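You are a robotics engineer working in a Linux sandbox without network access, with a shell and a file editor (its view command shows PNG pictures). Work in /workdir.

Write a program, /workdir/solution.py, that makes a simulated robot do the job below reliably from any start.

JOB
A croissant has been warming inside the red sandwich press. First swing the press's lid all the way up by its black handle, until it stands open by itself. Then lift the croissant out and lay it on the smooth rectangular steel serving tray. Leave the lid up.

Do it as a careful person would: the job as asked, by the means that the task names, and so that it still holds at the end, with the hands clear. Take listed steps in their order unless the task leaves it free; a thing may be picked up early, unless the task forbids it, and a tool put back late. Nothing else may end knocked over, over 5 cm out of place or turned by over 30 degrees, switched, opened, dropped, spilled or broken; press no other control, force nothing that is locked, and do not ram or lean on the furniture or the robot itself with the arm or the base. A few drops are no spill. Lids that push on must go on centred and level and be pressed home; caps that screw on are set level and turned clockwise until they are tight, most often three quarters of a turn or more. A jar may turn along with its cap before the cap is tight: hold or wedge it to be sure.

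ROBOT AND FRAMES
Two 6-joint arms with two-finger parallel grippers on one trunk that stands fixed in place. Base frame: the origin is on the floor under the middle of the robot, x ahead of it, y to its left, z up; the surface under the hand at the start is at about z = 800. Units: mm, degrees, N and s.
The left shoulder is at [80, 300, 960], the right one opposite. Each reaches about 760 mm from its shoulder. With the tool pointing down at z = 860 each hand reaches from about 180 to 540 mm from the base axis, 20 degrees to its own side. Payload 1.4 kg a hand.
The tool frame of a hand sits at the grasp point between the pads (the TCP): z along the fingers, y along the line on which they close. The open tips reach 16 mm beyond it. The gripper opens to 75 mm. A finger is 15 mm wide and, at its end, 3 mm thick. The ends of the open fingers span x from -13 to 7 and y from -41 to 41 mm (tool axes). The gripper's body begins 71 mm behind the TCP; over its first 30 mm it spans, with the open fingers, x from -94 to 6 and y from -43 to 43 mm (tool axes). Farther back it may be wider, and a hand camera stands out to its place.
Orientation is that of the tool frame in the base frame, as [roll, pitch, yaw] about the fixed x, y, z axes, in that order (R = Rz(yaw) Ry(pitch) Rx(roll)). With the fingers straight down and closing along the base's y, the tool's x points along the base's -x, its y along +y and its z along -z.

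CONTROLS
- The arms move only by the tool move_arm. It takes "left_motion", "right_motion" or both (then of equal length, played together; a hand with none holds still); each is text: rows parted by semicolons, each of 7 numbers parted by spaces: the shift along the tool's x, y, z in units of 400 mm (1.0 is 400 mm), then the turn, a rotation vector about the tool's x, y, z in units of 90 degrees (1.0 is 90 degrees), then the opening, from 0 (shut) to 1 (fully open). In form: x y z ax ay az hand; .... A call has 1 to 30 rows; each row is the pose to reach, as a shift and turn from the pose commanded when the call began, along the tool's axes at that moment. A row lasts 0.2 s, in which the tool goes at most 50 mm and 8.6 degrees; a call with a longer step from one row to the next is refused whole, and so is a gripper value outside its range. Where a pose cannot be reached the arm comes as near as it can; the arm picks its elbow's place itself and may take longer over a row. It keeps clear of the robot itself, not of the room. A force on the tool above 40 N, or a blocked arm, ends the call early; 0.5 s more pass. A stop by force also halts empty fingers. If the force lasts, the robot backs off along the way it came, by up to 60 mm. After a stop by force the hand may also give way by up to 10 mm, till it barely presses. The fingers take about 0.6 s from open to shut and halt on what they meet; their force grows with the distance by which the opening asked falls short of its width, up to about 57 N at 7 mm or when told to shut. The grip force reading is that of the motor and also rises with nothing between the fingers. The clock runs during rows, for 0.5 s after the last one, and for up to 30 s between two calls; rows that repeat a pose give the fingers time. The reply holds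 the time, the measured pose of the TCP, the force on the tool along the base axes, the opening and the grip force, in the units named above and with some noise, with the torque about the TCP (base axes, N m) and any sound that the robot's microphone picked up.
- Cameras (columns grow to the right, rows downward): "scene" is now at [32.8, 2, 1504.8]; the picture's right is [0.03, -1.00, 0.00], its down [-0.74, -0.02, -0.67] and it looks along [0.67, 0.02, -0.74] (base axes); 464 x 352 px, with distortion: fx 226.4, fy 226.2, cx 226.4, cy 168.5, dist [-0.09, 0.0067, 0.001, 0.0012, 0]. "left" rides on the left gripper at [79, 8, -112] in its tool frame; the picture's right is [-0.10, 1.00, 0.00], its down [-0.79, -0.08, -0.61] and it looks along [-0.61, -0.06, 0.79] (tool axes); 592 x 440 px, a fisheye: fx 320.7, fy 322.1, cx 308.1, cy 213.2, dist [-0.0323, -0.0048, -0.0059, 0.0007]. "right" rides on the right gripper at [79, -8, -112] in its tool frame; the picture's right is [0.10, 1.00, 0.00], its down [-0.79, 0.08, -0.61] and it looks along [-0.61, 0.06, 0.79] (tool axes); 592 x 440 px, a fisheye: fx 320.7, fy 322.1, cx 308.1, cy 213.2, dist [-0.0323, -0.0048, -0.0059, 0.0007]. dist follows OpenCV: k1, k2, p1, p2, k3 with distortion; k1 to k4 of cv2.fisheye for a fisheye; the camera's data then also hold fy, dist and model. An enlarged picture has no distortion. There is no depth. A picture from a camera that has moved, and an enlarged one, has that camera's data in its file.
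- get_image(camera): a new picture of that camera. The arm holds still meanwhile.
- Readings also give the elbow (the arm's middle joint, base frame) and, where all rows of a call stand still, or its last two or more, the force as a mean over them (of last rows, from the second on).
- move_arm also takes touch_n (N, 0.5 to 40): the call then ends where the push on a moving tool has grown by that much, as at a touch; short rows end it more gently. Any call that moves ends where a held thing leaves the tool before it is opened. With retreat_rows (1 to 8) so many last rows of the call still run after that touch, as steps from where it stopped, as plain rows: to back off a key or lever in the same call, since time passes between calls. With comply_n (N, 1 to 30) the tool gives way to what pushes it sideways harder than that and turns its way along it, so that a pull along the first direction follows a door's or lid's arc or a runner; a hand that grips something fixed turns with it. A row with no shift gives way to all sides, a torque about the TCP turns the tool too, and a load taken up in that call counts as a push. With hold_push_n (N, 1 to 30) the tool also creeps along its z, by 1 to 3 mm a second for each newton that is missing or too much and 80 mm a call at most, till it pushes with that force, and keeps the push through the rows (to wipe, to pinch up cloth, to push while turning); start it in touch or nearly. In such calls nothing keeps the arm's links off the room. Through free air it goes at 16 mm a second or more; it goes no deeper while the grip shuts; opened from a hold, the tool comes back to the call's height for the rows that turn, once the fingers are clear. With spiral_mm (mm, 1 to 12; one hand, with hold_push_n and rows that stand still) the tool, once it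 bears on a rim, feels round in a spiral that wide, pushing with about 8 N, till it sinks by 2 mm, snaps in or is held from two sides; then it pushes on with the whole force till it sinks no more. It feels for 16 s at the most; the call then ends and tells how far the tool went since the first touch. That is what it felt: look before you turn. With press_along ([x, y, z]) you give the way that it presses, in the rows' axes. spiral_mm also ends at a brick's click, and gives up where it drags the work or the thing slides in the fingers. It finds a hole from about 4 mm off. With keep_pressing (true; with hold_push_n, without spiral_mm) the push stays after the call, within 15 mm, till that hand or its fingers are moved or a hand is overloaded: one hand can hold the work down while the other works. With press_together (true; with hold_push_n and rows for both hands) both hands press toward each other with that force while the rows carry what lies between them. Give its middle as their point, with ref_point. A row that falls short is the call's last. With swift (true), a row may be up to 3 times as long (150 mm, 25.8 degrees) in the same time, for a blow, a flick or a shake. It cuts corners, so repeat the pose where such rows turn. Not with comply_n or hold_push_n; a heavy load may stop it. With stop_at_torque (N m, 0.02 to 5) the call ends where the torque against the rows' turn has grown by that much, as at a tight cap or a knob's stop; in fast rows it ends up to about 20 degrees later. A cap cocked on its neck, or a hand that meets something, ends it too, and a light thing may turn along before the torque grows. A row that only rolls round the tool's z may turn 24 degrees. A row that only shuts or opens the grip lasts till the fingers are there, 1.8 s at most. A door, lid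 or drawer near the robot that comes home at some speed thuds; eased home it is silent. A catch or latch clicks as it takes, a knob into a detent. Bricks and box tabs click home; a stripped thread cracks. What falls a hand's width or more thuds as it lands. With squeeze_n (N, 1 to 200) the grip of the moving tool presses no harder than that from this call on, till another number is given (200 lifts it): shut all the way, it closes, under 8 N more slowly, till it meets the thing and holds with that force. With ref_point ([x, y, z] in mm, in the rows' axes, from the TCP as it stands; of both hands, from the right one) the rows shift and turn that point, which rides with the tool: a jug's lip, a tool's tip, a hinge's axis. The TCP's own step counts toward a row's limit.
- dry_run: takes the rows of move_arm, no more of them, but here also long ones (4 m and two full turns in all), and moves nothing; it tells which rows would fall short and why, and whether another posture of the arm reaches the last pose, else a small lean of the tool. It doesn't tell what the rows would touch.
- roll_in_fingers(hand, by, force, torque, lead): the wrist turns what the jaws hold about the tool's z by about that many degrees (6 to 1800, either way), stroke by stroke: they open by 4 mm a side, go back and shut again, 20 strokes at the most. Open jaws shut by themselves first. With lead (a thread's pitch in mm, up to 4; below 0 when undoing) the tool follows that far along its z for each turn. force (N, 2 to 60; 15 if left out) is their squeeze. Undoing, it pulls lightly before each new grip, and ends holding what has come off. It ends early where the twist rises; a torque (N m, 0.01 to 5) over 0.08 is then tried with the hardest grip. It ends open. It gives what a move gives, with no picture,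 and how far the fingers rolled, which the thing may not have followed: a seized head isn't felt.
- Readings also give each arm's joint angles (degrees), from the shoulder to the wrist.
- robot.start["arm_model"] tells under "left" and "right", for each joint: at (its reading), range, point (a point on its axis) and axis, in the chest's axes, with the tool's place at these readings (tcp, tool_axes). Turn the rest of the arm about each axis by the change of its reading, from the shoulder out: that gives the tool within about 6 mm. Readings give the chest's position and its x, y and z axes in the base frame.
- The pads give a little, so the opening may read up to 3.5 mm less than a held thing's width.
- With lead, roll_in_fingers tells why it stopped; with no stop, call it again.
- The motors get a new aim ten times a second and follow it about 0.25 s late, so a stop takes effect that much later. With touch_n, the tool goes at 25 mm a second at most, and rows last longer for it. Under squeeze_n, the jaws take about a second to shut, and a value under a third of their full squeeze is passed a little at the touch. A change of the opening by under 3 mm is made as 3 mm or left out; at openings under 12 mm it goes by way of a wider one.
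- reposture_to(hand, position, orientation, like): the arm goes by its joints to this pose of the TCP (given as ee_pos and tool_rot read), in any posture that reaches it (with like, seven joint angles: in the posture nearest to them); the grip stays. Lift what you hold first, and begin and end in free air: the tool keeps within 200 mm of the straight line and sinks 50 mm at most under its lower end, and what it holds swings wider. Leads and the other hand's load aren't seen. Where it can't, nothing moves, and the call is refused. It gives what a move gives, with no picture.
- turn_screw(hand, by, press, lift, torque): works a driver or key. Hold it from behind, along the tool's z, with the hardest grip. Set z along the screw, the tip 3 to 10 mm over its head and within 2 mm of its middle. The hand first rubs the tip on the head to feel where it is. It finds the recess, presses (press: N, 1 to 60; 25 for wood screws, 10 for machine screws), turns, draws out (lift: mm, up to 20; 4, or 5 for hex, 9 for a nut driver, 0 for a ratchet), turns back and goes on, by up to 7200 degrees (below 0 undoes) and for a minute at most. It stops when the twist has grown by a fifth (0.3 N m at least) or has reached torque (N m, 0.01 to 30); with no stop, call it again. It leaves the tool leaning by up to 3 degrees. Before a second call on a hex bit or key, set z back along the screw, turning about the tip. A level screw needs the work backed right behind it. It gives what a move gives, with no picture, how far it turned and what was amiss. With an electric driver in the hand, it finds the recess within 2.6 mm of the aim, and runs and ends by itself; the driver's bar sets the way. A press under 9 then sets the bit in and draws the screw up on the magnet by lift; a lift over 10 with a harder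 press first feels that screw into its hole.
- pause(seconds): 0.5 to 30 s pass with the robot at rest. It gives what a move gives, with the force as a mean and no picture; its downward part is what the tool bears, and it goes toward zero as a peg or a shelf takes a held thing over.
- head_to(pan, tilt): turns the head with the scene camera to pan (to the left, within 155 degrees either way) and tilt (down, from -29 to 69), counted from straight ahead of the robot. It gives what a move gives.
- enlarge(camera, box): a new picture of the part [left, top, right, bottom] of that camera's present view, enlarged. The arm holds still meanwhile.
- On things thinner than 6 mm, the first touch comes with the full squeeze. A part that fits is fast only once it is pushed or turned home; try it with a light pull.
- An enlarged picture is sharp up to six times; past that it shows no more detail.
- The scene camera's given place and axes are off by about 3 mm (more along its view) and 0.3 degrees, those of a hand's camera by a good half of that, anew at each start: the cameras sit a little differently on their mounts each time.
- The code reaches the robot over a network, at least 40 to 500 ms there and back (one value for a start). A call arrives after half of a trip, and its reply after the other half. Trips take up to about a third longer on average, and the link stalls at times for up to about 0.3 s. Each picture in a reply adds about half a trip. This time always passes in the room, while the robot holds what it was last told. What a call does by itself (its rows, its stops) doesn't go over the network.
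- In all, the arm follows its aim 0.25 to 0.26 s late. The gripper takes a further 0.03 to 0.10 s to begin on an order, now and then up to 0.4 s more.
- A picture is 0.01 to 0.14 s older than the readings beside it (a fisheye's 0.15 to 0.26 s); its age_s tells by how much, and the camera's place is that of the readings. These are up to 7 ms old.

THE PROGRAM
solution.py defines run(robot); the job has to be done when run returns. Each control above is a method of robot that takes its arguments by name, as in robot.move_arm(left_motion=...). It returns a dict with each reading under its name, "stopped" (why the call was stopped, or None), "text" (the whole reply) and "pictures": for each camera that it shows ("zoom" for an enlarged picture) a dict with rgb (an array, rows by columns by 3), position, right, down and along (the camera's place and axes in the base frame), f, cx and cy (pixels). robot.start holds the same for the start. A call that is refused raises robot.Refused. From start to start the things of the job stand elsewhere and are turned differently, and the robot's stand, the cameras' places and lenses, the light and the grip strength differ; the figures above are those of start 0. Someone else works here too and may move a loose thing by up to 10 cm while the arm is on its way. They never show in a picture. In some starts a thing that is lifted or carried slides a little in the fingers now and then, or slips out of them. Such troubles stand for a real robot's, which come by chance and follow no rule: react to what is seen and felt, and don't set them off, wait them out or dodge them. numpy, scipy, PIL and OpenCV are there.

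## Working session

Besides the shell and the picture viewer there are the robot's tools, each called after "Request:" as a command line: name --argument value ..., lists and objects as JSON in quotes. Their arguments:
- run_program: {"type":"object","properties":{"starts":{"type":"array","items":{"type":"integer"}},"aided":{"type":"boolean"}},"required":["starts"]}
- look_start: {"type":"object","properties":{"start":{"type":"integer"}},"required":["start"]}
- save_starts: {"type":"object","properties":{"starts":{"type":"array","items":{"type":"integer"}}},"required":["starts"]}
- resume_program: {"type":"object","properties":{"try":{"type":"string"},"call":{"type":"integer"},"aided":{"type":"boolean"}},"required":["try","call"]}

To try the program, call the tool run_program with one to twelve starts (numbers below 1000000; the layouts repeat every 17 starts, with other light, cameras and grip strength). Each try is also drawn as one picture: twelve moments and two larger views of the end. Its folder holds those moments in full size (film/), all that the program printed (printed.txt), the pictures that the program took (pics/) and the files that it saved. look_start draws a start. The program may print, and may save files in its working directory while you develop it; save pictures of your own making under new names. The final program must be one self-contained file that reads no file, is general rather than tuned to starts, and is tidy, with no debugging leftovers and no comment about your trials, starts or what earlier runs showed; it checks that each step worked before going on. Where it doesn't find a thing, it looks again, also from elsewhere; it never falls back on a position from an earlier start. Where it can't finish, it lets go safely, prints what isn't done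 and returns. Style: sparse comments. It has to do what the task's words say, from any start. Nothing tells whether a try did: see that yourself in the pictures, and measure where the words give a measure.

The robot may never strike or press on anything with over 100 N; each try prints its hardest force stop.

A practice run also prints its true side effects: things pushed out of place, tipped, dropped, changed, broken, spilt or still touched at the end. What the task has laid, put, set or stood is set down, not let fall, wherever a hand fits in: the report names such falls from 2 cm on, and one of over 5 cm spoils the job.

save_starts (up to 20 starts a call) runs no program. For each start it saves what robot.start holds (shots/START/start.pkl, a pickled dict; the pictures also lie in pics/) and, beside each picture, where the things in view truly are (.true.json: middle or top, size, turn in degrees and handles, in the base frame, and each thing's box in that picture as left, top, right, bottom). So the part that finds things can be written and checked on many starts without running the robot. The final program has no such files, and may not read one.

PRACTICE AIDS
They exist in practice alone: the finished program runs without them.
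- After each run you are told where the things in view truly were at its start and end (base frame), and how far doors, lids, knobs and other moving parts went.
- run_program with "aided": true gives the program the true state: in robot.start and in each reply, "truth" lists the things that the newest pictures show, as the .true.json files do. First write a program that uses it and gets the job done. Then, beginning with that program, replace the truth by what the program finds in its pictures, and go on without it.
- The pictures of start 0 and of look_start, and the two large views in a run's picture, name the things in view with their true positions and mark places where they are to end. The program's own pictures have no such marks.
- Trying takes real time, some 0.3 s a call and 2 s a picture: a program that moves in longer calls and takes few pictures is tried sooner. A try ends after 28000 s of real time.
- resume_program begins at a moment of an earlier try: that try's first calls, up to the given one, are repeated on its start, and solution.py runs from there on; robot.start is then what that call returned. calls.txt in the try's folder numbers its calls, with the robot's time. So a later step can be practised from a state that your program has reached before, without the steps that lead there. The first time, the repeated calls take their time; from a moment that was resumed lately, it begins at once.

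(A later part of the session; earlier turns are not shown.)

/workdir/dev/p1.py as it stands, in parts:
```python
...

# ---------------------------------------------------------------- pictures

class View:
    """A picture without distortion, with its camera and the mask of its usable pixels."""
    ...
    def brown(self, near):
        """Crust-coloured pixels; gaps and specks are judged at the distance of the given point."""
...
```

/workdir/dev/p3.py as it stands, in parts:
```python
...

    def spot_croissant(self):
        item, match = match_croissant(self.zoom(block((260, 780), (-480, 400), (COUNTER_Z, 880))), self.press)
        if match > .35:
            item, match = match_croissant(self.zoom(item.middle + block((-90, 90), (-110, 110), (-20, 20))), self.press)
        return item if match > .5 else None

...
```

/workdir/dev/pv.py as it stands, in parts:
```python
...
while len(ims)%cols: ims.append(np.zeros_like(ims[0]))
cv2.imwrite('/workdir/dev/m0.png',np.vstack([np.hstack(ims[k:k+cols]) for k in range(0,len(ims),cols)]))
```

Request:
run_program --starts '[52,54,56,58,59,63,55,57]' --aided true

```text
start 52: the program ran to its end; ended at 138 s after 108 calls; force stops 0; side effects: none; picture: runs/018_start52/film.png
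truly, at the start (base frame, mm): sandwich press plate middle [545.0, 190.0, 903.0], turned to 4.3 degrees (shut 0.0, open 100.0); wholemeal croissant middle [517.0, 190.0, 869.0]; serving tray middle [448.0, -176.0, 807.0], turned 175.0 degrees; ham and cheese sandwich middle [340.0, 430.0, 815.0]; syrup bottle middle [470.0, -370.0, 920.0], turned -180.0 degrees; sandwich press switch middle [429.0, 80.0, 828.0], turned to -7.0 degrees (shut -7.0, open 7.0); sandwich press middle [566.0, 190.0, 834.0], turned -90.0 degrees; cream key middle [565.0, 565.0, 1085.0], slid to -0.0 (shut 0.0, open 4.0)
truly, at the end (base frame, mm): sandwich press plate middle [729.0, 190.0, 1006.0], turned to 100.0 degrees (shut 0.0, open 100.0); wholemeal croissant middle [446.0, -168.0, 820.0]; serving tray middle [451.0, -178.0, 807.0], turned 174.0 degrees; ham and cheese sandwich middle [340.0, 430.0, 815.0]; syrup bottle middle [470.0, -370.0, 920.0], turned -180.0 degrees; sandwich press switch middle [429.0, 80.0, 828.0], turned to -7.0 degrees (shut -7.0, open 7.0); sandwich press middle [566.0, 190.0, 834.0], turned -90.0 degrees; cream key middle [565.0, 565.0, 1085.0], slid to -0.0 (shut 0.0, open 4.0)
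truly, parts that move: sandwich press plate turns from 0 (shut) to 100 (open) degrees: 4.3 at the start, 4.3 to 100 on the way, 100 at the end; sandwich press switch turns from -7 (shut) to 7 (open) degrees: -7 at the start, -7 to -7 on the way, -7 at the end; cream key slides from 0 (shut) to 4 (open) mm: -0 at the start, -0 to -0 on the way, -0 at the end; cream well lid turns from 0 (shut) to 88 (open) degrees: -0 at the start, -0 to -0 on the way, -0 at the end
Done: the lid stands open and the croissant lies on the tray.

start 54: the program ran to its end; ended at 184 s after 112 calls; force stops 0; side effects: none; picture: runs/018_start54/film.png
truly, at the start (base frame, mm): sandwich press plate middle [595.0, 190.0, 903.0], turned to 4.3 degrees (shut 0.0, open 100.0); wholemeal croissant middle [567.0, 190.0, 869.0]; serving tray middle [497.0, -148.0, 807.0], turned -169.0 degrees; ham and cheese sandwich middle [390.0, 430.0, 815.0]; syrup bottle middle [520.0, -370.0, 920.0], turned -180.0 degrees; sandwich press switch middle [479.0, 80.0, 828.0], turned to -7.0 degrees (shut -7.0, open 7.0); sandwich press middle [616.0, 190.0, 834.0], turned -90.0 degrees
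truly, at the end (base frame, mm): sandwich press plate middle [780.0, 190.0, 1006.0], turned to 100.0 degrees (shut 0.0, open 100.0); wholemeal croissant middle [506.0, -134.0, 820.0]; serving tray middle [490.0, -146.0, 807.0], turned -167.0 degrees; ham and cheese sandwich middle [390.0, 430.0, 815.0]; syrup bottle middle [520.0, -370.0, 920.0], turned -180.0 degrees; sandwich press switch middle [479.0, 81.0, 828.0], turned to -7.0 degrees (shut -7.0, open 7.0); sandwich press middle [616.0, 190.0, 834.0], turned -90.0 degrees; cream key middle [615.0, 565.0, 1085.0], slid to -0.0 (shut 0.0, open 4.0)
truly, parts that move: sandwich press plate turns from 0 (shut) to 100 (open) degrees: 4.3 at the start, 4.3 to 100 on the way, 100 at the end; sandwich press switch turns from -7 (shut) to 7 (open) degrees: -7 at the start, -7 to -7 on the way, -7 at the end; cream key slides from 0 (shut) to 4 (open) mm: -0 at the start, -0 to -0 on the way, -0 at the end; cream well lid turns from 0 (shut) to 88 (open) degrees: -0 at the start, -0 to -0 on the way, -0 at the end
Done: the lid stands open and the croissant lies on the tray.

start 56: the program ran to its end; ended at 165 s after 108 calls; force stops 0; side effects: none; picture: runs/018_start56/film.png
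truly, at the start (base frame, mm): sandwich press plate middle [545.0, 90.0, 903.0], turned to 4.3 degrees (shut 0.0, open 100.0); serving tray middle [442.0, -222.0, 807.0], turned -99.0 degrees; ham and cheese sandwich middle [340.0, 330.0, 815.0]; syrup bottle middle [470.0, -470.0, 920.0], turned -180.0 degrees; sandwich press switch middle [429.0, -20.0, 828.0], turned to -7.0 degrees (shut -7.0, open 7.0); sandwich press middle [566.0, 90.0, 834.0], turned -90.0 degrees; cream key middle [565.0, 465.0, 1085.0], slid to -0.0 (shut 0.0, open 4.0); power switch of the cream whipper middle [559.0, 595.0, 1000.0], turned to 90.0 degrees (shut 0.0, open 90.0); highball middle [742.0, -370.0, 1145.0], turned -105.0 degrees
truly, at the end (base frame, mm): sandwich press plate middle [729.0, 90.0, 1006.0], turned to 100.0 degrees (shut 0.0, open 100.0); wholemeal croissant middle [427.0, -211.0, 820.0]; serving tray middle [443.0, -233.0, 807.0], turned -99.0 degrees; ham and cheese sandwich middle [340.0, 330.0, 815.0]; syrup bottle middle [470.0, -470.0, 920.0], turned -180.0 degrees; cream key middle [565.0, 465.0, 1085.0], slid to -0.0 (shut 0.0, open 4.0); power switch of the cream whipper middle [559.0, 595.0, 1000.0], turned to 90.0 degrees (shut 0.0, open 90.0)
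truly, parts that move: sandwich press plate turns from 0 (shut) to 100 (open) degrees: 4.3 at the start, 4.3 to 100 on the way, 100 at the end; sandwich press switch turns from -7 (shut) to 7 (open) degrees: -7 at the start, -7 to -7 on the way, -7 at the end; cream key slides from 0 (shut) to 4 (open) mm: -0 at the start, -0 to -0 on the way, -0 at the end; power switch of the cream whipper turns from 0 (shut) to 90 (open) degrees: 90 at the start, 90 to 90 on the way, 90 at the end; cream well lid turns from 0 (shut) to 88 (open) degrees: -0 at the start, -0 to -0 on the way, -0 at the end
Done: the lid stands open and the croissant lies on the tray.

start 58: the program ran to its end; ended at 162 s after 109 calls; force stops 0; side effects: none; picture: runs/018_start58/film.png
truly, at the start (base frame, mm): sandwich press plate middle [595.0, 140.0, 903.0], turned to 4.3 degrees (shut 0.0, open 100.0); wholemeal croissant middle [567.0, 140.0, 869.0]; serving tray middle [405.0, -181.0, 807.0], turned 1.0 degrees; ham and cheese sandwich middle [390.0, 380.0, 815.0]; syrup bottle middle [520.0, -420.0, 920.0], turned -180.0 degrees; sandwich press switch middle [479.0, 30.0, 828.0], turned to -7.0 degrees (shut -7.0, open 7.0); sandwich press middle [616.0, 140.0, 834.0], turned -90.0 degrees; cream key middle [615.0, 515.0, 1085.0], slid to -0.0 (shut 0.0, open 4.0)
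truly, at the end (base frame, mm): sandwich press plate middle [779.0, 140.0, 1006.0], turned to 100.0 degrees (shut 0.0, open 100.0); wholemeal croissant middle [426.0, -189.0, 820.0]; serving tray middle [403.0, -181.0, 807.0], turned 1.0 degrees; ham and cheese sandwich middle [390.0, 380.0, 815.0]; syrup bottle middle [520.0, -420.0, 920.0], turned -180.0 degrees; cream key middle [615.0, 515.0, 1085.0], slid to -0.0 (shut 0.0, open 4.0); sandwich press switch middle [479.0, 30.0, 828.0], turned to -7.0 degrees (shut -7.0, open 7.0)
truly, parts that move: sandwich press plate turns from 0 (shut) to 100 (open) degrees: 4.3 at the start, 4.2 to 100 on the way, 100 at the end; sandwich press switch turns from -7 (shut) to 7 (open) degrees: -7 at the start, -7 to -7 on the way, -7 at the end; cream key slides from 0 (shut) to 4 (open) mm: -0 at the start, -0 to -0 on the way, -0 at the end; cream well lid turns from 0 (shut) to 88 (open) degrees: -0 at the start, -0 to -0 on the way, -0 at the end
Done: the lid stands open and the croissant lies on the tray.

start 59: the program ran to its end; ended at 196 s after 151 calls; force stops 0; side effects: none; picture: runs/018_start59/film.png
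truly, at the start (base frame, mm): sandwich press plate middle [545.0, 190.0, 903.0], turned to 4.3 degrees (shut 0.0, open 100.0); wholemeal croissant middle [517.0, 190.0, 869.0]; serving tray middle [557.0, -123.0, 807.0], turned 177.0 degrees; ham and cheese sandwich middle [340.0, 430.0, 815.0]; syrup bottle middle [470.0, -370.0, 920.0], turned -180.0 degrees; sandwich press switch middle [429.0, 80.0, 828.0], turned to -7.0 degrees (shut -7.0, open 7.0); sandwich press middle [566.0, 190.0, 834.0], turned -90.0 degrees; cream key middle [565.0, 565.0, 1085.0], slid to -0.0 (shut 0.0, open 4.0)
truly, at the end (base frame, mm): sandwich press plate middle [729.0, 190.0, 1006.0], turned to 100.0 degrees (shut 0.0, open 100.0); wholemeal croissant middle [569.0, 1.0, 834.0]; serving tray middle [557.0, -123.0, 807.0], turned 177.0 degrees; ham and cheese sandwich middle [340.0, 430.0, 815.0]; syrup bottle middle [470.0, -370.0, 920.0], turned -180.0 degrees; sandwich press switch middle [429.0, 80.0, 828.0], turned to -7.0 degrees (shut -7.0, open 7.0); sandwich press middle [566.0, 190.0, 834.0], turned -90.0 degrees; cream key middle [565.0, 565.0, 1085.0], slid to -0.0 (shut 0.0, open 4.0)
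truly, parts that move: sandwich press plate turns from 0 (shut) to 100 (open) degrees: 4.3 at the start, 4.3 to 100 on the way, 100 at the end; sandwich press switch turns from -7 (shut) to 7 (open) degrees: -7 at the start, -7 to -7 on the way, -7 at the end; cream key slides from 0 (shut) to 4 (open) mm: -0 at the start, -0 to -0 on the way, -0 at the end; cream well lid turns from 0 (shut) to 88 (open) degrees: -0 at the start, -0 to -0 on the way, -0 at the end
Not done: the croissant is not known to lie on the tray (the croissant did not end up on the tray).

start 63: the program ran to its end; ended at 201 s after 147 calls; force stops 0; side effects: none; picture: runs/018_start63/film.png
truly, at the start (base frame, mm): sandwich press plate middle [545.0, 190.0, 903.0], turned to 4.3 degrees (shut 0.0, open 100.0); wholemeal croissant middle [517.0, 190.0, 869.0]; serving tray middle [358.0, -129.0, 807.0], turned -7.0 degrees; ham and cheese sandwich middle [340.0, 430.0, 815.0]; syrup bottle middle [470.0, -370.0, 920.0], turned -180.0 degrees; sandwich press switch middle [429.0, 80.0, 828.0], turned to -7.0 degrees (shut -7.0, open 7.0); sandwich press middle [566.0, 190.0, 834.0], turned -90.0 degrees; cream key middle [565.0, 565.0, 1085.0], slid to -0.0 (shut 0.0, open 4.0)
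truly, at the end (base frame, mm): sandwich press plate middle [729.0, 190.0, 1006.0], turned to 100.0 degrees (shut 0.0, open 100.0); wholemeal croissant middle [441.0, -12.0, 833.0]; serving tray middle [358.0, -129.0, 807.0], turned -7.0 degrees; ham and cheese sandwich middle [340.0, 430.0, 815.0]; syrup bottle middle [470.0, -370.0, 920.0], turned -180.0 degrees; cream key middle [565.0, 565.0, 1085.0], slid to -0.0 (shut 0.0, open 4.0); sandwich press switch middle [429.0, 80.0, 828.0], turned to -7.0 degrees (shut -7.0, open 7.0); sandwich press middle [566.0, 190.0, 834.0], turned -90.0 degrees
truly, parts that move: sandwich press plate turns from 0 (shut) to 100 (open) degrees: 4.3 at the start, 4.3 to 100 on the way, 100 at the end; sandwich press switch turns from -7 (shut) to 7 (open) degrees: -7 at the start, -7 to -7 on the way, -7 at the end; cream key slides from 0 (shut) to 4 (open) mm: -0 at the start, -0 to -0 on the way, -0 at the end; cream well lid turns from 0 (shut) to 88 (open) degrees: -0 at the start, -0 to -0 on the way, -0 at the end
Not done: the croissant is not known to lie on the tray (the croissant did not end up on the tray).

start 55: the program ran to its end; ended at 374 s after 211 calls; force stops 0; side effects: none; picture: runs/018_start55/film.png
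truly, at the start (base frame, mm): sandwich press plate middle [595.0, 190.0, 903.0], turned to 4.3 degrees (shut 0.0, open 100.0); wholemeal croissant middle [567.0, 190.0, 869.0]; serving tray middle [539.0, -157.0, 807.0], turned -81.0 degrees; ham and cheese sandwich middle [390.0, 430.0, 815.0]; syrup bottle middle [520.0, -370.0, 920.0], turned -180.0 degrees; sandwich press switch middle [479.0, 80.0, 828.0], turned to -7.0 degrees (shut -7.0, open 7.0); sandwich press middle [616.0, 190.0, 834.0], turned -90.0 degrees
truly, at the end (base frame, mm): sandwich press plate middle [779.0, 190.0, 1006.0], turned to 100.0 degrees (shut 0.0, open 100.0); wholemeal croissant middle [518.0, -46.0, 825.0]; serving tray middle [539.0, -157.0, 807.0], turned -81.0 degrees; ham and cheese sandwich middle [390.0, 430.0, 815.0]; syrup bottle middle [520.0, -370.0, 920.0], turned -180.0 degrees; sandwich press switch middle [479.0, 80.0, 828.0], turned to -7.0 degrees (shut -7.0, open 7.0); sandwich press middle [616.0, 190.0, 834.0], turned -90.0 degrees; cream key middle [615.0, 565.0, 1085.0], slid to -0.0 (shut 0.0, open 4.0)
truly, parts that move: sandwich press plate turns from 0 (shut) to 100 (open) degrees: 4.3 at the start, 4.3 to 100 on the way, 100 at the end; sandwich press switch turns from -7 (shut) to 7 (open) degrees: -7 at the start, -7 to -7 on the way, -7 at the end; cream key slides from 0 (shut) to 4 (open) mm: -0 at the start, -0 to -0 on the way, -0 at the end; cream well lid turns from 0 (shut) to 88 (open) degrees: -0 at the start, -0 to -0 on the way, -0 at the end
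Not done: the croissant is not known to lie on the tray (the croissant did not end up on the tray).

start 57: the program ran to its end; ended at 179 s after 114 calls; force stops 0; side effects: none; picture: runs/018_start57/film.png
truly, at the start (base frame, mm): sandwich press plate middle [545.0, 190.0, 903.0], turned to 4.3 degrees (shut 0.0, open 100.0); wholemeal croissant middle [517.0, 190.0, 869.0]; serving tray middle [507.0, -168.0, 807.0], turned 94.0 degrees; ham and cheese sandwich middle [340.0, 430.0, 815.0]; syrup bottle middle [470.0, -370.0, 920.0], turned -180.0 degrees; sandwich press switch middle [429.0, 80.0, 828.0], turned to -7.0 degrees (shut -7.0, open 7.0); sandwich press middle [566.0, 190.0, 834.0], turned -90.0 degrees; cream key middle [565.0, 565.0, 1085.0], slid to -0.0 (shut 0.0, open 4.0)
truly, at the end (base frame, mm): sandwich press plate middle [729.0, 190.0, 1006.0], turned to 100.0 degrees (shut 0.0, open 100.0); wholemeal croissant middle [494.0, -149.0, 824.0]; serving tray middle [507.0, -169.0, 807.0], turned 93.0 degrees; ham and cheese sandwich middle [340.0, 430.0, 815.0]; syrup bottle middle [470.0, -370.0, 920.0], turned -180.0 degrees; sandwich press switch middle [429.0, 80.0, 828.0], turned to -7.0 degrees (shut -7.0, open 7.0); cream key middle [565.0, 565.0, 1085.0], slid to -0.0 (shut 0.0, open 4.0); sandwich press middle [566.0, 190.0, 834.0], turned -90.0 degrees
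truly, parts that move: sandwich press plate turns from 0 (shut) to 100 (open) degrees: 4.3 at the start, 4.3 to 100 on the way, 100 at the end; sandwich press switch turns from -7 (shut) to 7 (open) degrees: -7 at the start, -7 to -7 on the way, -7 at the end; cream key slides from 0 (shut) to 4 (open) mm: -0 at the start, -0 to -0 on the way, -0 at the end; cream well lid turns from 0 (shut) to 88 (open) degrees: -0 at the start, -0 to -0 on the way, -0 at the end
Done: the lid stands open and the croissant lies on the tray.
```

```bash
cd /workdir && for s in 59 63 55; do echo "== $s"; sed -n '/DROP/,$p' runs/018_start$s/log.txt | grep 'match_croissant\|match_hand\|plan_pick\|holds_croissant [lr]\|bottles\|pick.travel\|move_croissant.pick' | cut -c1-135 | head -19; done; grep -h -m1 bottles runs/018_*/log.txt;  python - <<'E'
import pickle,glob,cv2,numpy as np,sys
sys.path.insert(0,'dev'); from main import *
ims=[]
for s in (59,63,55):
    R=pickle.load(open(f'runs/018_start{s}/rec.pkl','rb'))
    k=[i for i,r in enumerate(R) if 'spot_croissant' in r[0]][3]
    ids=[k]+[i for i,r in enumerate(R) if 'sight' in r[0] and i>k][:2]
    for i in ids:
        tag,r,h=R[i]; v=View(list(r['pictures'].values())[0]); im=v.rgb.copy()
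        T=[t for t in r['truth'] if 'croissant' in t['name']]
        m=v.brown(np.array(T[0]['centre']))
        cv2.drawContours(im,cv2.findContours((m>.5).astype(np.uint8),1,2)[0],-1,(0,255,0),1)
        im=cv2.resize(im,(440,305)); cv2.putText(im,f'{s} {i}',(5,20),0,.6,(255,255,255),2); ims.append(im)
cv2.imwrite('dev/m0.png',np.vstack([np.hstack(ims[k:k+3]) for k in (0,3,6)])[:,:,::-1])
E
```

```text
== 59
    holds_croissant left False
    match_croissant [580.   11.8 821.  -58.5] 0.72
    match_croissant [573.1   9.2 821.  -61.1] 0.67
    bottles [ 469.5 -377.7]
    plan_pick left None
    plan_pick right 704 [563.7  -3.2 840.4] [ 38.   49.9 -77.9] [-88.1  -6.3 -46.9]
    plan_pick right 704 [563.7  -3.2 840.4] [ 38.   49.9 -77.9] [-88.1  -6.3 -46.9]
r pick.travel t95 p [521.3 -43.  890.9] lead [ 2.6  3.9 -3. ] [ 0.1 -0.4 -0.3] F [-9. -4. -0.] w 75.0 sl 81  
    match_hand [30.6 18.9  5. ] [ 0.3  0.5 -8.6] 0.68
    plan_pick right 704 [563.7  -3.2 840.4] [ 38.   49.9 -77.9] [-88.1  -6.3 -46.9]
    match_hand [47.6 38.  -2.1] [  0.2   0.9 -10.5] 0.71
    match_croissant [579.2  11.9 821.  -59.4] 0.71
    match_croissant [574.7   9.2 821.  -59. ] 0.66
    bottles [ 469.7 -377.8]
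    plan_pick left None
    plan_pick right 704 [565.7  -3.5 840.4] [ 36.1  51.2 -77.9] [-87.8  -9.4 -46.9]
    plan_pick right 704 [565.7  -3.5 840.4] [ 36.1  51.2 -77.9] [-87.8  -9.4 -46.9]
r pick.travel t109 p [521.9 -43.4 892. ] lead [ 5.3  2.6 -4.1] [ 0.1 -0.3 -0.1] F [-10.  -3.  -0.] w 75.0 sl 75  
    match_hand [33.2 20.9  1.5] [ 0.4  0.4 -8.4] 0.67
== 63
    holds_croissant left False
    match_croissant [448.9  -4.3 821.  -29.9] 0.74
    match_croissant [448.4  -9.6 821.  -35.2] 0.78
    bottles [ 467.7 -376.9]
    plan_pick left 9 [447.5 -10.3 827.2] [ 14.2  11.2 -98.3] [56.1 81.  17.3]
    plan_pick right 58 [448.  -10.1 825. ] [ 10.   14.2 -98.5] [-56.8 -80.4 -17.4]
    plan_pick left 9 [447.5 -10.3 827.2] [ 14.2  11.2 -98.3] [56.1 81.  17.3]
l pick.travel t96 p [444.5  -8.7 902.2] lead [ 1.4  2.7 -3.5] [ 0.8  0.3 -0.3] F [-10.  10.  -3.] w 75.0 sl 14  
    match_hand [20.  14.8 34.6] [  0.   -0.1 -14.8] 0.73
    plan_pick left 0 [448.8  -9.  825.1] [-10.  -14.2 -98.5] [-56.8 -80.4  17.4]
    match_hand [ 5.  21.7 31. ] [  0.1  -0.3 -16.6] 0.76
    match_croissant [449.   -4.2 821.  -29.8] 0.74
    match_croissant [448.4  -9.6 821.  -35.3] 0.78
    bottles [ 467.7 -376.9]
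    plan_pick left 9 [447.5 -10.3 827.2] [ 14.2  11.2 -98.3] [56.2 80.9 17.3]
    plan_pick right 58 [448.  -10.2 825. ] [ 10.   14.2 -98.5] [-56.9 -80.4 -17.4]
    plan_pick left 9 [447.5 -10.3 827.2] [ 14.2  11.2 -98.3] [56.2 80.9 17.3]
l pick.travel t113 p [451.5  -4.6 902.4] lead [-5.6 -1.4 -3.7] [ 0.8  0.2 -0.9] F [-9. 10. -3.] w 75.0 sl 14  
    match_hand [22.4 16.1 33.3] [  0.   -0.1 -15. ] 0.75
== 55
    holds_croissant left False
    match_croissant [531.1 -43.3 821.   -6. ] 0.7
    match_croissant [529.1 -44.3 821.   -6.2] 0.86
    bottles [ 528.  -370.7]
    plan_pick left 197 [527.6 -40.8 833.3] [ 12.2 -27.4 -95.4] [-34.6 -91.3  21.8]
    plan_pick right 116 [529.  -45.3 826.6] [  1.9  17.3 -98.5] [-10.3  98.   17. ]
    plan_pick right 116 [529.  -45.3 826.6] [  1.9  17.3 -98.5] [-10.3  98.   17. ]
r pick.travel t122 p [528.2 -46.7 902. ] lead [-2.   4.1 -4. ] [0.3 0.6 0.2] F [-13.  -6.  -3.] w 75.0 sl 11  
    match_hand [ 5.5  3.6 13.7] [-0.  -0.1  5.4] 0.85
    plan_pick right 94 [528.1 -45.6 829.1] [ 12.1  16.2 -97.9] [ -8.8 -98.1 -17.3]
    match_hand [-4.4 -0.4 12. ] [-0.1 -0.1  3.6] 0.86
    match_hand [-6.6 -2.  10.4] [-0.1 -0.3  2.4] 0.86
    match_hand [-6.9 -3.1 11.3] [-0.1 -0.5  1.5] 0.85
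r move_croissant.pick t138 p [514.7 -51.3 875.7] lead [0.8 0.3 2.4] [ 0.  -0.4 -0.2] F [-1. -1. -0.] w 0.0 sl 0  
    holds_croissant right False
    match_croissant [531.4 -42.6 821.   -4.4] 0.7
    match_croissant [529.1 -44.3 821.   -6.2] 0.86
    bottles [ 527.9 -370.8]
    plan_pick left 197 [527.5 -40.8 833.3] [ 12.2 -27.4 -95.4] [-34.5 -91.3  21.8]
    bottles [ 464.2 -371.6]
    bottles [ 516.3 -370.9]
    bottles [ 528.3 -370.9]
    bottles [ 470.3 -485. ]
    bottles [ 470.8 -370. ]
    bottles [ 521.  -424.9]
    bottles [ 469.7 -377.9]
    bottles [ 467.9 -377.1]
```

View /workdir/dev/m0.png

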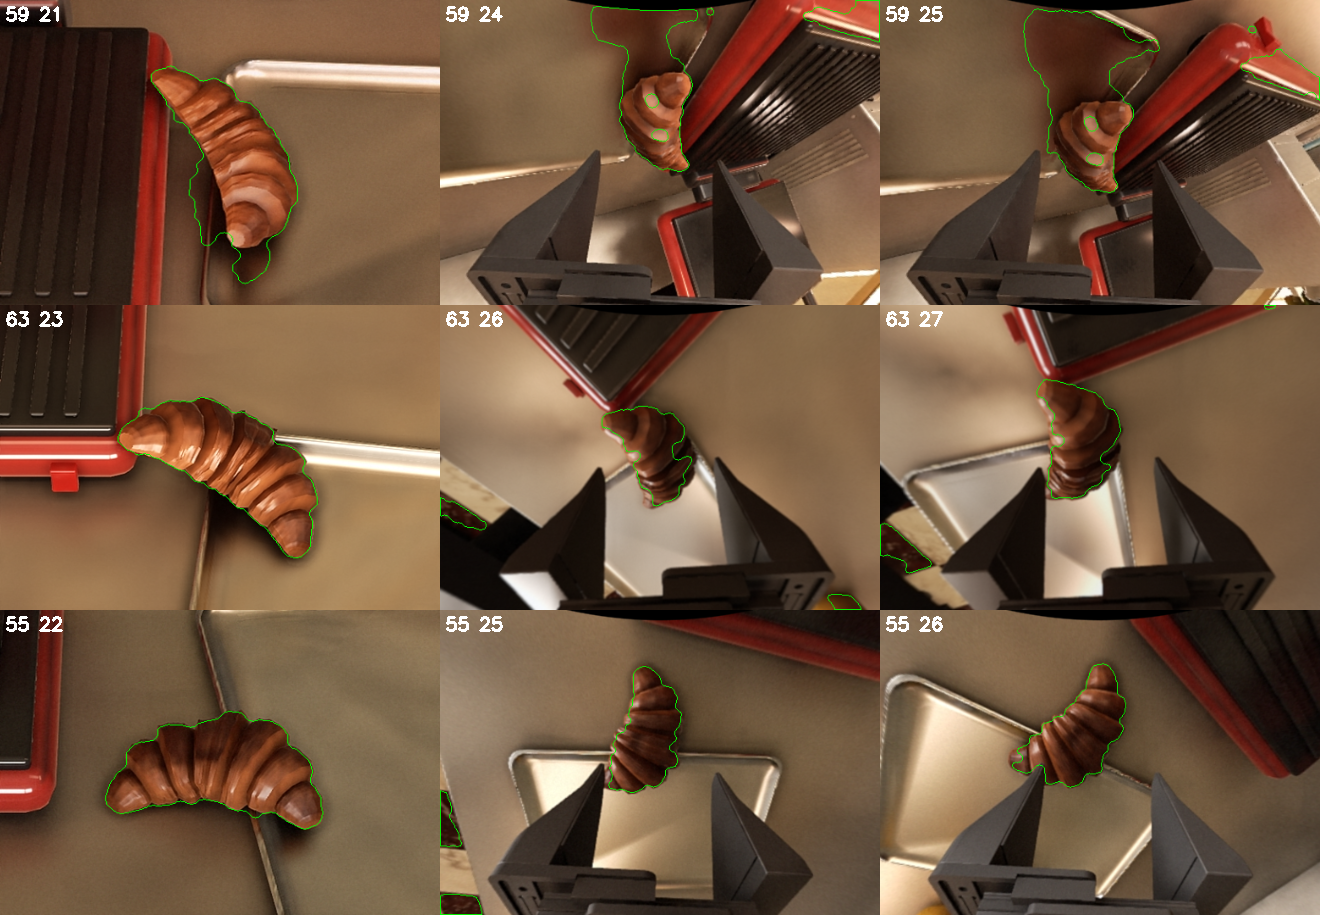

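```bash
cd /workdir; cat dev/b.sh; wc -l dev/p1.py dev/p2.py dev/p3.py; cat dev/p1.py
```

```text
cd /workdir; cat dev/p1.py dev/p2.py dev/p3.py > dev/main.py; cat dev/main.py dev/hooks.py > solution.py; python -m pyflakes dev/main.py 2>/dev/null; python -c "import sys;sys.path.insert(0,\"dev\");import main"
  489 dev/p1.py
  196 dev/p2.py
  227 dev/p3.py
  912 total
"""Opens the sandwich press by its handle and lays the croissant on the serving tray."""
import copy

import cv2
import numpy as np
from scipy.spatial.transform import Rotation

UP = np.array([0., 0., 1.])
COUNTER_Z, PLATE_Z, HINGE_Z = 800., 855., 871.
LID_SHUT, LID_BALANCES, LID_UP, LID_OPEN = 4., 85., 94., 100.
REACH_MARGIN = 14.
TIP_GAP = 5.
LIFT = 26.
SQUEEZE = 4.


class Trouble(Exception):
    """A step did not work out."""


# ---------------------------------------------------------------- geometry

def rot(axes, degrees):
    return Rotation.from_euler(axes, degrees, degrees=True).as_matrix()


def turn(vector):
    return Rotation.from_rotvec(vector, degrees=True).as_matrix()


def turn_of(matrix):
    return Rotation.from_matrix(matrix).as_rotvec(degrees=True)


def length(vector):
    return float(np.linalg.norm(vector))


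def tool(pitch, yaw=0., roll=0.):
    """Tool orientation; pitch 0 points ahead, 90 straight down."""
    return rot('z', yaw) @ rot('y', pitch - 90) @ np.diag([-1., 1., -1.]) @ rot('z', roll)


def posture(shoulder, p, R):
    """Room left to full stretch or to a joint limit (mm; negative out of reach), and the wrist's roll."""
    upper, fore, link = 264., 252.3, 74.
    wrist = p + R @ [-44., 0., -166.3] - shoulder
    radius = length(wrist[:2])
    out = np.array([wrist[0], wrist[1], 0.]) / radius
    across = np.cross(UP, out)
    z = R[:, 2]
    dip = (np.arctan2(z @ out, z[2]) + .8) % (2 * np.pi) - .8
    r, h = radius - 20 - link * np.sin(dip), wrist[2] - link * np.cos(dip)
    span = np.hypot(r, h)

    def corner(a, b, opposite):
        return np.degrees(np.arccos(np.clip((a * a + b * b - opposite ** 2) / (2 * a * b), -1, 1)))

    lift = np.degrees(np.arctan2(r, h)) - corner(upper, span, fore)
    elbow = 193.8 - corner(upper, fore, span)
    bend = np.degrees(dip) - lift - elbow
    swing = np.degrees(np.arcsin(np.clip(z @ across, -1, 1)))
    x = np.cross(across, out * np.sin(dip) + UP * np.cos(dip))
    roll = np.degrees(np.arctan2(np.cross(x, R[:, 0]) @ z, x @ R[:, 0]))
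    joints = min(lift + 88, 118 - lift, 175 - elbow, 88 - abs(bend), 88 - abs(swing), 118 - abs(roll))
    return min(upper + fore - span, 2 * joints), roll


# ---------------------------------------------------------------- shapes, as lists of convex point sets

def ball(middle, radius):
    k = np.arange(80) + .5
    z = 1 - k / 40
    r = np.sqrt(1 - z * z)
    return np.add(middle, 1.015 * np.c_[r * np.cos(2.39996 * k), r * np.sin(2.39996 * k), z] * radius)


def rod(a, b, radius):
    return np.vstack([ball(a, radius), ball(b, radius)])


def block(xs, ys, zs):
    return np.array([[x, y, z] for x in xs for y in ys for z in zs], float)


def rounded(xs, half_y, zs, corner, top, bottom):
    a = np.radians(np.linspace(0, 90, 4))
    rings = [(zs[1] - top + top * np.sin(t), top * (1 - np.cos(t))) for t in a]
    rings += [(zs[0] + bottom - bottom * np.sin(t), bottom * (1 - np.cos(t))) for t in a]
    return np.array([[x + sx * (corner - inset) * np.cos(t), sy * (half_y - corner + (corner - inset) * np.sin(t)), z]
                     for z, inset in rings for x, sx in ((xs[0] + corner, -1), (xs[1] - corner, 1))
                     for sy in (-1, 1) for t in a])


class Press:
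    """The press's pose and look. Its frame sits in the hinge, x pointing away from the handle."""
    BAR = np.array([-301., 0., 14.5])
    BODY = rounded((-247.5, -18.3), 148.7, (-59.4, -23.7), 16.7, 16.7, 13.3)
    SWITCH = block((-260, -248), (-117, -103), (-54, -33))
    PLATE = rounded((-234.9, -24.3), 136.5, (-23.7, -21.6), 8, 1, .1)
    COVER = rounded((-246.7, -20.6), 148.3, (6.2, 43.1), 19.8, 12.9, 13.9)
    TOP_PLATE = rounded((-232.5, -24.2), 135.4, (-3.4, 6.2), 8, .1, 1)
    LOOP = [(-256, -106), (-278, -106), (-294, -98), (-301, -81), (-301, 81), (-294, 98), (-278, 106), (-256, 106)]
    HANDLE = [rod((*a, 14.5), (*b, 14.5), 9.5) for a, b in zip(LOOP, LOOP[1:])]

    def __init__(self, x, y, yaw, lid):
        self.state = np.array([x, y, yaw, lid], float)
        self.hinge, self.yaw, self.lid = np.array([x, y, HINGE_Z]), yaw, lid
        self.axes = rot('z', yaw)

    def place(self, points, lid=0.):
        return self.hinge + np.asarray(points, float) @ (self.axes @ rot('y', lid)).T

    def local(self, point):
        return (point - self.hinge) @ self.axes

    def bar(self, lid, side=0.):
        return self.place(self.BAR + [0, side, 0], lid)

    def lid_for(self, bar):
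        x, _, z = self.local(bar)
        return np.degrees(np.arctan2(z, -x) - np.arctan2(self.BAR[2], -self.BAR[0]))

    def parts(self, eye):
        """Parts from far to near, each with 1 if it is red."""
        base = [(self.place(p), red) for p, red in ((self.BODY, 1), (self.SWITCH, 1), (self.PLATE, 0))]
        lid = [(self.COVER, 1)] + [(p, 0) for p in self.HANDLE]
        from_above = self.local(eye) @ rot('y', self.lid)[:, 2] > 0
        lid.insert(0 if from_above else len(lid), (self.TOP_PLATE, 0))
        axes = self.axes @ rot('y', self.lid)
        return base + [(self.hinge + p @ axes.T, red) for p, red in lid]

    def solid(self):
        return [(p, 1) for p, _ in self.parts(self.hinge)]

    def support(self, point):
        """The height of the surface under a point."""
        x, y, _ = self.local(point)
        return PLATE_Z if -245 < x < 0 and abs(y) < 145 else Tray.FLOOR_Z

    def touches(self, points, gap):
        here = self.local(points)
        on_lid = here @ rot('y', self.lid)
        body = (np.abs(here - [-125, 0, -58]) < np.add([135, 149, 42], gap)).all(1)
        lid = (np.abs(on_lid - [-145, 0, 18]) < np.add([166, 149, 25], gap)).all(1)
        return bool((body | lid).any())


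class Croissant:
    """The croissant's pose and look. Its frame sits in the thickest part, x pointing away from the horns."""
    HEIGHT = 18.
    SECTIONS = [(0, 4.3, 0, 34.3), (-3.3, 22.7, -.8, 30.2), (-11.4, 39.3, -4.7, 20.2), (-25.1, 53.5, -12.9, 8.1)]
    DISCS = [ball((0, 0, 0), (r, min(r, 9), .71 * r)) @ rot('z', .9 * side * y).T + (x, side * y, z)
             for side, order in ((-1, SECTIONS[::-1]), (1, SECTIONS)) for x, y, z, r in order]
    PIECES = [np.vstack(pair) for pair in zip(DISCS, DISCS[1:])]
    OUTLINE = np.array([(x, side * y, 0) for x, y in ((34, 10), (24, 36), (0, 55), (-30, 62)) for side in (-1, 1)], float)

    def __init__(self, x, y, z, yaw):
        self.middle, self.axes = np.array([x, y, z], float), rot('z', yaw)

    def place(self, points):
        return self.middle + points @ self.axes.T

    def parts(self):
        return [(self.place(p), 1) for p in self.PIECES]


class Tray:
    HALF = np.array([100., 140.])
    FLOOR_Z = 803.

    def __init__(self, middle, yaw):
        self.middle, self.yaw, self.axes = np.array([*middle, self.FLOOR_Z]), yaw, rot('z', yaw)

    def margin(self, points):
        """How far the outermost of the points lies inside the rim."""
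        return float((self.HALF - np.abs((points - self.middle) @ self.axes)[..., :2]).min())


# ---------------------------------------------------------------- pictures

class View:
    """A picture without distortion, with its camera and the mask of its usable pixels."""

    def __init__(self, picture):
        self.at = np.array(picture['position'], float)
        self.axes = np.array([picture[k] for k in ('right', 'down', 'along')], float).T
        self.f, self.centre = picture['f'], np.array([picture['cx'], picture['cy']])
        self.rgb = np.ascontiguousarray(picture['rgb'])
        self.valid = np.ones(self.rgb.shape[:2], np.float32)
        if picture.get('model') == 'fisheye':
            self.f, self.centre = 260., np.array([259.5, 219.5])
            flat = np.array([[self.f, 0, self.centre[0]], [0, self.f, self.centre[1]], [0, 0, 1]])
            maps = cv2.fisheye.initUndistortRectifyMap(lens(picture), np.array(picture['dist'], float), np.eye(3),
                                                       flat, (520, 360), cv2.CV_32FC1)
            self.rgb = cv2.remap(self.rgb, *maps, cv2.INTER_LINEAR)
            self.valid = np.floor(cv2.remap(self.valid, *maps, cv2.INTER_LINEAR) + .01)

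    def project(self, points):
        d = (np.atleast_2d(points) - self.at) @ self.axes
        return self.centre + self.f * d[:, :2] / d[:, 2:]

    def on_level(self, pixels, z):
        rays = np.c_[(np.atleast_2d(pixels) - self.centre) / self.f, np.ones(len(np.atleast_2d(pixels)))] @ self.axes.T
        return self.at + rays * ((z - self.at[2]) / np.minimum(rays[:, 2:], -1e-3))

    def paint(self, parts):
        image = np.zeros(self.valid.shape, np.uint8)
        for points, value in parts:
            points = points[(points - self.at) @ self.axes[:, 2] > 8]
            if len(points) > 2:
                outline = cv2.convexHull(np.clip(self.project(points) * 16, -1e5, 1e5).round().astype(np.int32))
                cv2.fillConvexPoly(image, outline, 255 * value, cv2.LINE_AA, 4)
        return image.astype(np.float32) / 255

    def hide(self, parts, border=0):
        self.valid = self.valid * (cv2.dilate(self.paint(parts), np.ones((2 * border + 1,) * 2)) < .5)
        return self

    def moved(self, shift, twist, about):
        view = copy.copy(self)
        view.at, view.axes = about + twist @ (self.at - about) + shift, twist @ self.axes
        return view

    def channels(self):
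        return cv2.split(cv2.GaussianBlur(self.rgb.astype(np.float32), (0, 0), .7))

    def red(self):
        r, g, _ = self.channels()
        excess = r - 1.5 * g
        strong = excess[(excess > 10) & (r > 2.2 * g)]
        full = np.percentile(strong, 60) if len(strong) > 50 else 100.
        return np.clip((excess / full - .1) / .3, 0, 1)

    def yellow(self):
        r, g, b = self.channels()
        return ((g - b > .52 * (r - b)) & (r - b > .48 * (r + 40))).astype(np.float32)

    def brown(self, near):
        """Crust-coloured pixels; gaps and specks are judged at the distance of the given point."""
        r, g, b = self.channels()
        hue = (g - b) / np.maximum(r - b, 1)
        mask = np.clip(((r - g) / (r + g + 60) - .15) / .05, 0, 1)
        mask *= np.clip((hue - .15) / .06, 0, 1) * np.clip((.55 - hue) / .1, 0, 1)
        for operation, mm in ((cv2.MORPH_OPEN, 1.5), (cv2.MORPH_CLOSE, 8), (cv2.MORPH_OPEN, 6)):
            size = 2 * int(round(mm / 2 * self.f / length(near - self.at))) + 1
            mask = cv2.morphologyEx(mask, operation, cv2.getStructuringElement(cv2.MORPH_ELLIPSE, (size, size)))
        return mask


def lens(picture):
    return np.array([[picture['f'], 0, picture['cx']], [0, picture.get('fy', picture['f']), picture['cy']], [0, 0, 1.]])


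def soften(image, blur):
    k = max(2, int(blur))
    return cv2.GaussianBlur(cv2.resize(image, None, fx=1 / k, fy=1 / k, interpolation=cv2.INTER_AREA), (0, 0), blur / k)


def fit(draw, seen, valid, start, steps, spread, blurs, prior=None):
    """Gauss-Newton fit, coarse to fine, of the mask draw(x) to the seen one. Returns x and the misfit."""
    x = np.array(start, float)
    prior = x.copy() if prior is None else prior
    hold = np.diag(1 / np.square(np.array(spread, float)))
    for blur in blurs:
        def residual(y):
            return soften((draw(y) - seen) * valid, blur).ravel()

        r = residual(x)
        deltas = np.diag(np.multiply(steps, max(1, blur / 4)))
        J = np.array([(residual(x + d) - residual(x - d)) / (2 * d.sum()) for d in deltas])
        weighted = J * (6 / (1 + (r / .3) ** 2))
        x = x - np.linalg.solve(weighted @ J.T + hold, weighted @ r + hold @ (x - prior))
    return x, float(np.square((draw(x) - seen) * valid).sum())


def overlap(drawn, seen, valid, near=12):
    """Intersection over union, counting only what is seen close to the drawn shape."""
    around = cv2.dilate(drawn, np.ones((2 * near + 1,) * 2)) * valid
    return float((np.minimum(drawn, seen) * around).sum() / ((np.maximum(drawn, seen) * around).sum() + 100))


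def match_press(view, guesses):
    seen = view.red()

    def draw(x):
        return view.moved(x[4] * UP, np.eye(3), view.at).paint(Press(*x[:4]).parts(view.at))

    steps, spread = (1.5, 1.5, .5, .5, 2), (80, 80, 15, 20, 3)
    rough = [fit(draw, seen, view.valid, (*g, 0), steps, spread, (24, 24, 16, 10, 6)) for g in guesses]
    x, _ = fit(draw, seen, view.valid, min(rough, key=lambda r: r[1])[0], steps, spread, (6, 4, 4, 2, 2, 2))
    return Press(*x[:4]), overlap(draw(x), seen, view.valid)


def blobs(mask):
    count, labels, stats, _ = cv2.connectedComponentsWithStats((mask > .5).astype(np.uint8))
    return [(labels == k).astype(np.float32) for k in 1 + np.argsort(-stats[1:, 4])[:5] if stats[k, 4] > 60]


def match_croissant(view, press):
    """The best fitting croissant among the crust-coloured patches, and how well it fits."""
    near = view.on_level(np.array(view.valid.shape[::-1]) / 2, PLATE_Z)[0]
    view.hide(press.parts(view.at), round(3 * view.f / length(near - view.at)))
    crust = view.brown(near)
    best = (None, 0.)
    for blob in blobs(crust * view.valid):
        pixels = np.argwhere(blob)[:, ::-1]
        z = press.support(view.on_level(pixels.mean(0), PLATE_Z + Croissant.HEIGHT)[0]) + Croissant.HEIGHT
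        points = view.on_level(pixels, z)[:, :2]
        middle = points.mean(0)
        sizes, directions = np.linalg.eigh(np.cov(points.T))
        if not (12 < np.sqrt(sizes[1]) < 60 and sizes[0] > 36 and 230 < middle[0] < 810):
            continue
        seen = crust * cv2.dilate(blob, np.ones((5, 5)))

        def draw(x):
            return view.paint(Croissant(x[0], x[1], z, x[2]).parts())

        yaw = np.degrees(np.arctan2(directions[1, 0], directions[0, 0]))
        fits = [fit(draw, seen, view.valid, (*middle, yaw + flip), (1, 1, 1.5), (30, 30, 30), (10, 6, 4, 3, 2, 2))
                for flip in (0, 180)]
        x, _ = min(fits, key=lambda f: f[1])
        match = overlap(draw(x), seen, view.valid, 25)
        if match > best[1]:
            best = (Croissant(x[0], x[1], z, x[2]), match)
    return best


def bottles(view):
    """Where tall yellow things stand on the counter, from how their outlines stretch away from the camera."""
    feet = []
    for blob in blobs(view.yellow() * view.valid):
        rays = (view.on_level(np.argwhere(blob)[:, ::-1], COUNTER_Z) - view.at)[:, :2]
        near, far = np.percentile(np.linalg.norm(rays, axis=1), [1, 99])
        if far - near > 90:
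            feet.append(view.at[:2] + (near + 28) * rays.mean(0) / length(rays.mean(0)))
    return feet


def match_hand(view, arm, parts, seen, spread, blurs):
    """How far the hand truly is from its reading, judged by a known thing in its camera's picture."""
    def draw(x):
        return view.moved(x[:3], turn(x[3:]), arm.p).paint(parts)

    start = np.r_[arm.shift, turn_of(arm.twist)]
    x, _ = fit(draw, seen, view.valid, start, (1, 1, 1, .3, .3, .3), spread, blurs)
    return x[:3], turn(x[3:]), overlap(draw(x), seen, view.valid)


def match_tray(view, expected=None):
    """The tray and how clear its rim is, from a top view at the rim's height. A tie goes to the expected place."""
    size, scale, middle = 440, 2.5, np.array([470., -130.])
    half = np.round((Tray.HALF - 5) / scale).astype(int)
    grey = np.log(cv2.cvtColor(view.rgb, cv2.COLOR_RGB2GRAY).astype(np.float32) + 20)
    corners = np.float32([[0, 0], [size, 0], [size, size], [0, size]])
    best = (None, -1.)
    for yaw in np.arange(0., 180., 2.):
        def floor(cells):
            return middle + (np.asarray(cells) - size / 2) * scale @ rot('z', yaw)[:2, :2].T

        warp = cv2.getPerspectiveTransform(corners, np.float32(view.project(np.c_[floor(corners), [COUNTER_Z + 10] * 4])))
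        flags = cv2.INTER_LINEAR | cv2.WARP_INVERSE_MAP
        top = cv2.GaussianBlur(cv2.warpPerspective(grey, warp, (size, size), flags=flags), (0, 0), .7)
        known = cv2.erode(cv2.warpPerspective(view.valid, warp, (size, size), flags=flags), np.ones((5, 5)))
        slopes = [np.abs(cv2.Sobel(top, cv2.CV_32F, 1 - k, k, scale=1 / 8)) for k in (0, 1)]
        sides = []
        for k in (0, 1):
            edge = np.clip((slopes[k] - 1.5 * slopes[1 - k]) / .06, 0, 1) * known
            window = (7, 2 * half[1] - 11) if k == 0 else (2 * half[0] - 11, 7)
            share = cv2.blur(known, window)
            strength = (cv2.blur(edge, window) + .03) / (share + .15)
            sides += [np.roll(strength, s * half[k], axis=1 - k) for s in (-1, 1)]
        score = np.prod(sides, axis=0) ** .25
        if expected is not None and abs((yaw - expected.yaw + 90) % 180 - 90) < 5:
            u, v = np.round((expected.middle[:2] - middle) @ rot('z', yaw)[:2, :2] / scale + size / 2).astype(int)
            score[v - 4:v + 5, u - 4:u + 5] *= 1.2
        row, column = np.unravel_index(np.argmax(score), score.shape)
        if score[row, column] > best[1]:
            best = (Tray(floor([column, row]), yaw), float(score[row, column]))
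    return best


# ---------------------------------------------------------------- arms

class Arm:
    """One arm: its reading (p, R), its command (aim_p, aim_R) and the true hand's offset (shift, twist)."""
    TIPS = block((-8, 7), (-40, 40), [16])
    HAND = np.vstack([block((-94, -44, 6), (-50, 0, 50), (-71, -105)), block((60, 100), (-25, 25), (-95, -130)),
                      block((-85, 0), (-45, 45), (-166, -230)), TIPS - [0, 0, 16]])

    def __init__(self, robot, side):
        self.robot, self.side = robot, side
        self.sign = 1 if side == 'left' else -1
        self.shoulder = np.array([60., 300. * self.sign, 960.])
        self.shift, self.twist = np.zeros(3), np.eye(3)
        self.read(robot.start)
        self.aim_p, self.aim_R = self.p, self.R
        self.opening = self.width / 75

    def read(self, reply):
        self.p = np.array(reply[self.side + '_ee_pos'], float)
        self.R = rot('xyz', reply[self.side + '_tool_rot'])
        self.width = reply[self.side + '_grip_width']
        self.elbow = np.array(reply[self.side + '_elbow'], float)

    def slack(self, p, R):
        return posture(self.shoulder, p, R)[0]

    def roll(self, p, R):
        return posture(self.shoulder, p, R)[1]

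    def line(self, a, b, step, angle):
        """Poses from a (left out) to b along a straight line, with the wrist's roll kept within its range."""
        (p0, R0), (p1, R1) = a, (np.array(b[0], float), b[1])
        roll0, roll1 = self.roll(p0, R0), self.roll(p1, R1)
        base = R0 @ rot('z', -roll0)
        v = turn_of(base.T @ R1 @ rot('z', -roll1))
        n = int(np.ceil(max(1, length(p1 - p0) / step, (length(v) + abs(roll1 - roll0)) / angle)))
        return [(p0 + t * (p1 - p0), base @ turn(t * v) @ rot('z', roll0 + t * (roll1 - roll0)))
                for t in np.arange(1, n + 1) / n]

    def as_read(self, p, R):
        return p - self.shift, self.twist.T @ R

    def true_pose(self):
        return self.p + self.shift, self.twist @ self.R

    def inward(self, p):
        flat = (self.shoulder - p) * [1, 1, 0]
        return flat / length(flat)

    def move(self, poses=(), opening=None, step=35., angle=7., hold=0, **options):
        """Commands straight lines through the poses. False if the robot stopped early."""
        if opening is not None:
            self.opening = opening
        rows = [(self.aim_p, self.aim_R)]
        for pose in poses:
            rows += self.line(rows[-1], pose, step, angle)
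        rows = rows[1:] + rows[-1:] * hold
        for first in range(0, len(rows), 30):
            part = rows[first:first + 30]
            numbers = [(*(p - self.aim_p) @ self.aim_R / 400, *turn_of(self.aim_R.T @ R) / 90,
                        np.clip(self.opening, 0, 1)) for p, R in part]
            text = ';'.join(' '.join('%.5f' % x for x in row) for row in numbers)
            reply = self.robot.move_arm(**{self.side + '_motion': text}, **options)
            self.read(reply)
            if reply['stopped'] or 'out of reach' in reply['text']:
                self.aim_p, self.aim_R = self.p, self.R
                return False
            self.aim_p, self.aim_R = part[-1]
        return True

    def travel(self, poses, **options):
        """A move through free air, where command and reading have to agree."""
        self.resync()
        done = self.move(poses, **options)
        self.resync()
        return done

    def resync(self):
        if length(self.aim_p - self.p) > 22 or length(turn_of(self.aim_R.T @ self.R)) > 4:
            self.aim_p, self.aim_R = self.p, self.R

    def steer(self, p, R, tolerance=3., tries=3, **options):
        """Brings the reading to a pose by leading the soft joints by their lag."""
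        for _ in range(tries):
            share = 1 if length(p - self.p) < 14 else .5
            lead = turn(share * turn_of(self.aim_R @ self.R.T))
            if not self.move([(p + share * (self.aim_p - self.p), lead @ R)], **options):
                return False
            if length(p - self.p) < tolerance:
                break
        return True

    def outline(self):
        def at(x, z):
            return self.p + self.R @ [x, 0, z]

        rods = [(self.shoulder, self.elbow, 60), (self.elbow, at(-44, -230), 80), (at(-44, -230), at(-44, -100), 80),
                (at(-44, -90), at(0, -10), 60), (at(-44, -140), at(85, -120), 40)]
        return [(rod(*r), 1) for r in rods]

    def look(self):
        view = View(self.robot.get_image(camera=self.side)['pictures'][self.side])
        w = self.width / 2
        own = [np.vstack([block((-16, 10), (s * (w - 2), s * (w + 7)), [20]),
                          block((-75, 10), (s * (w - 2), s * (w + 35)), [-71])]) for s in (-1, 1)]
        own.append(block((-97, 9), (-60, 60), (-68, -100)))
        return view.hide([(self.p + p @ self.R.T, 1) for p in own])
```

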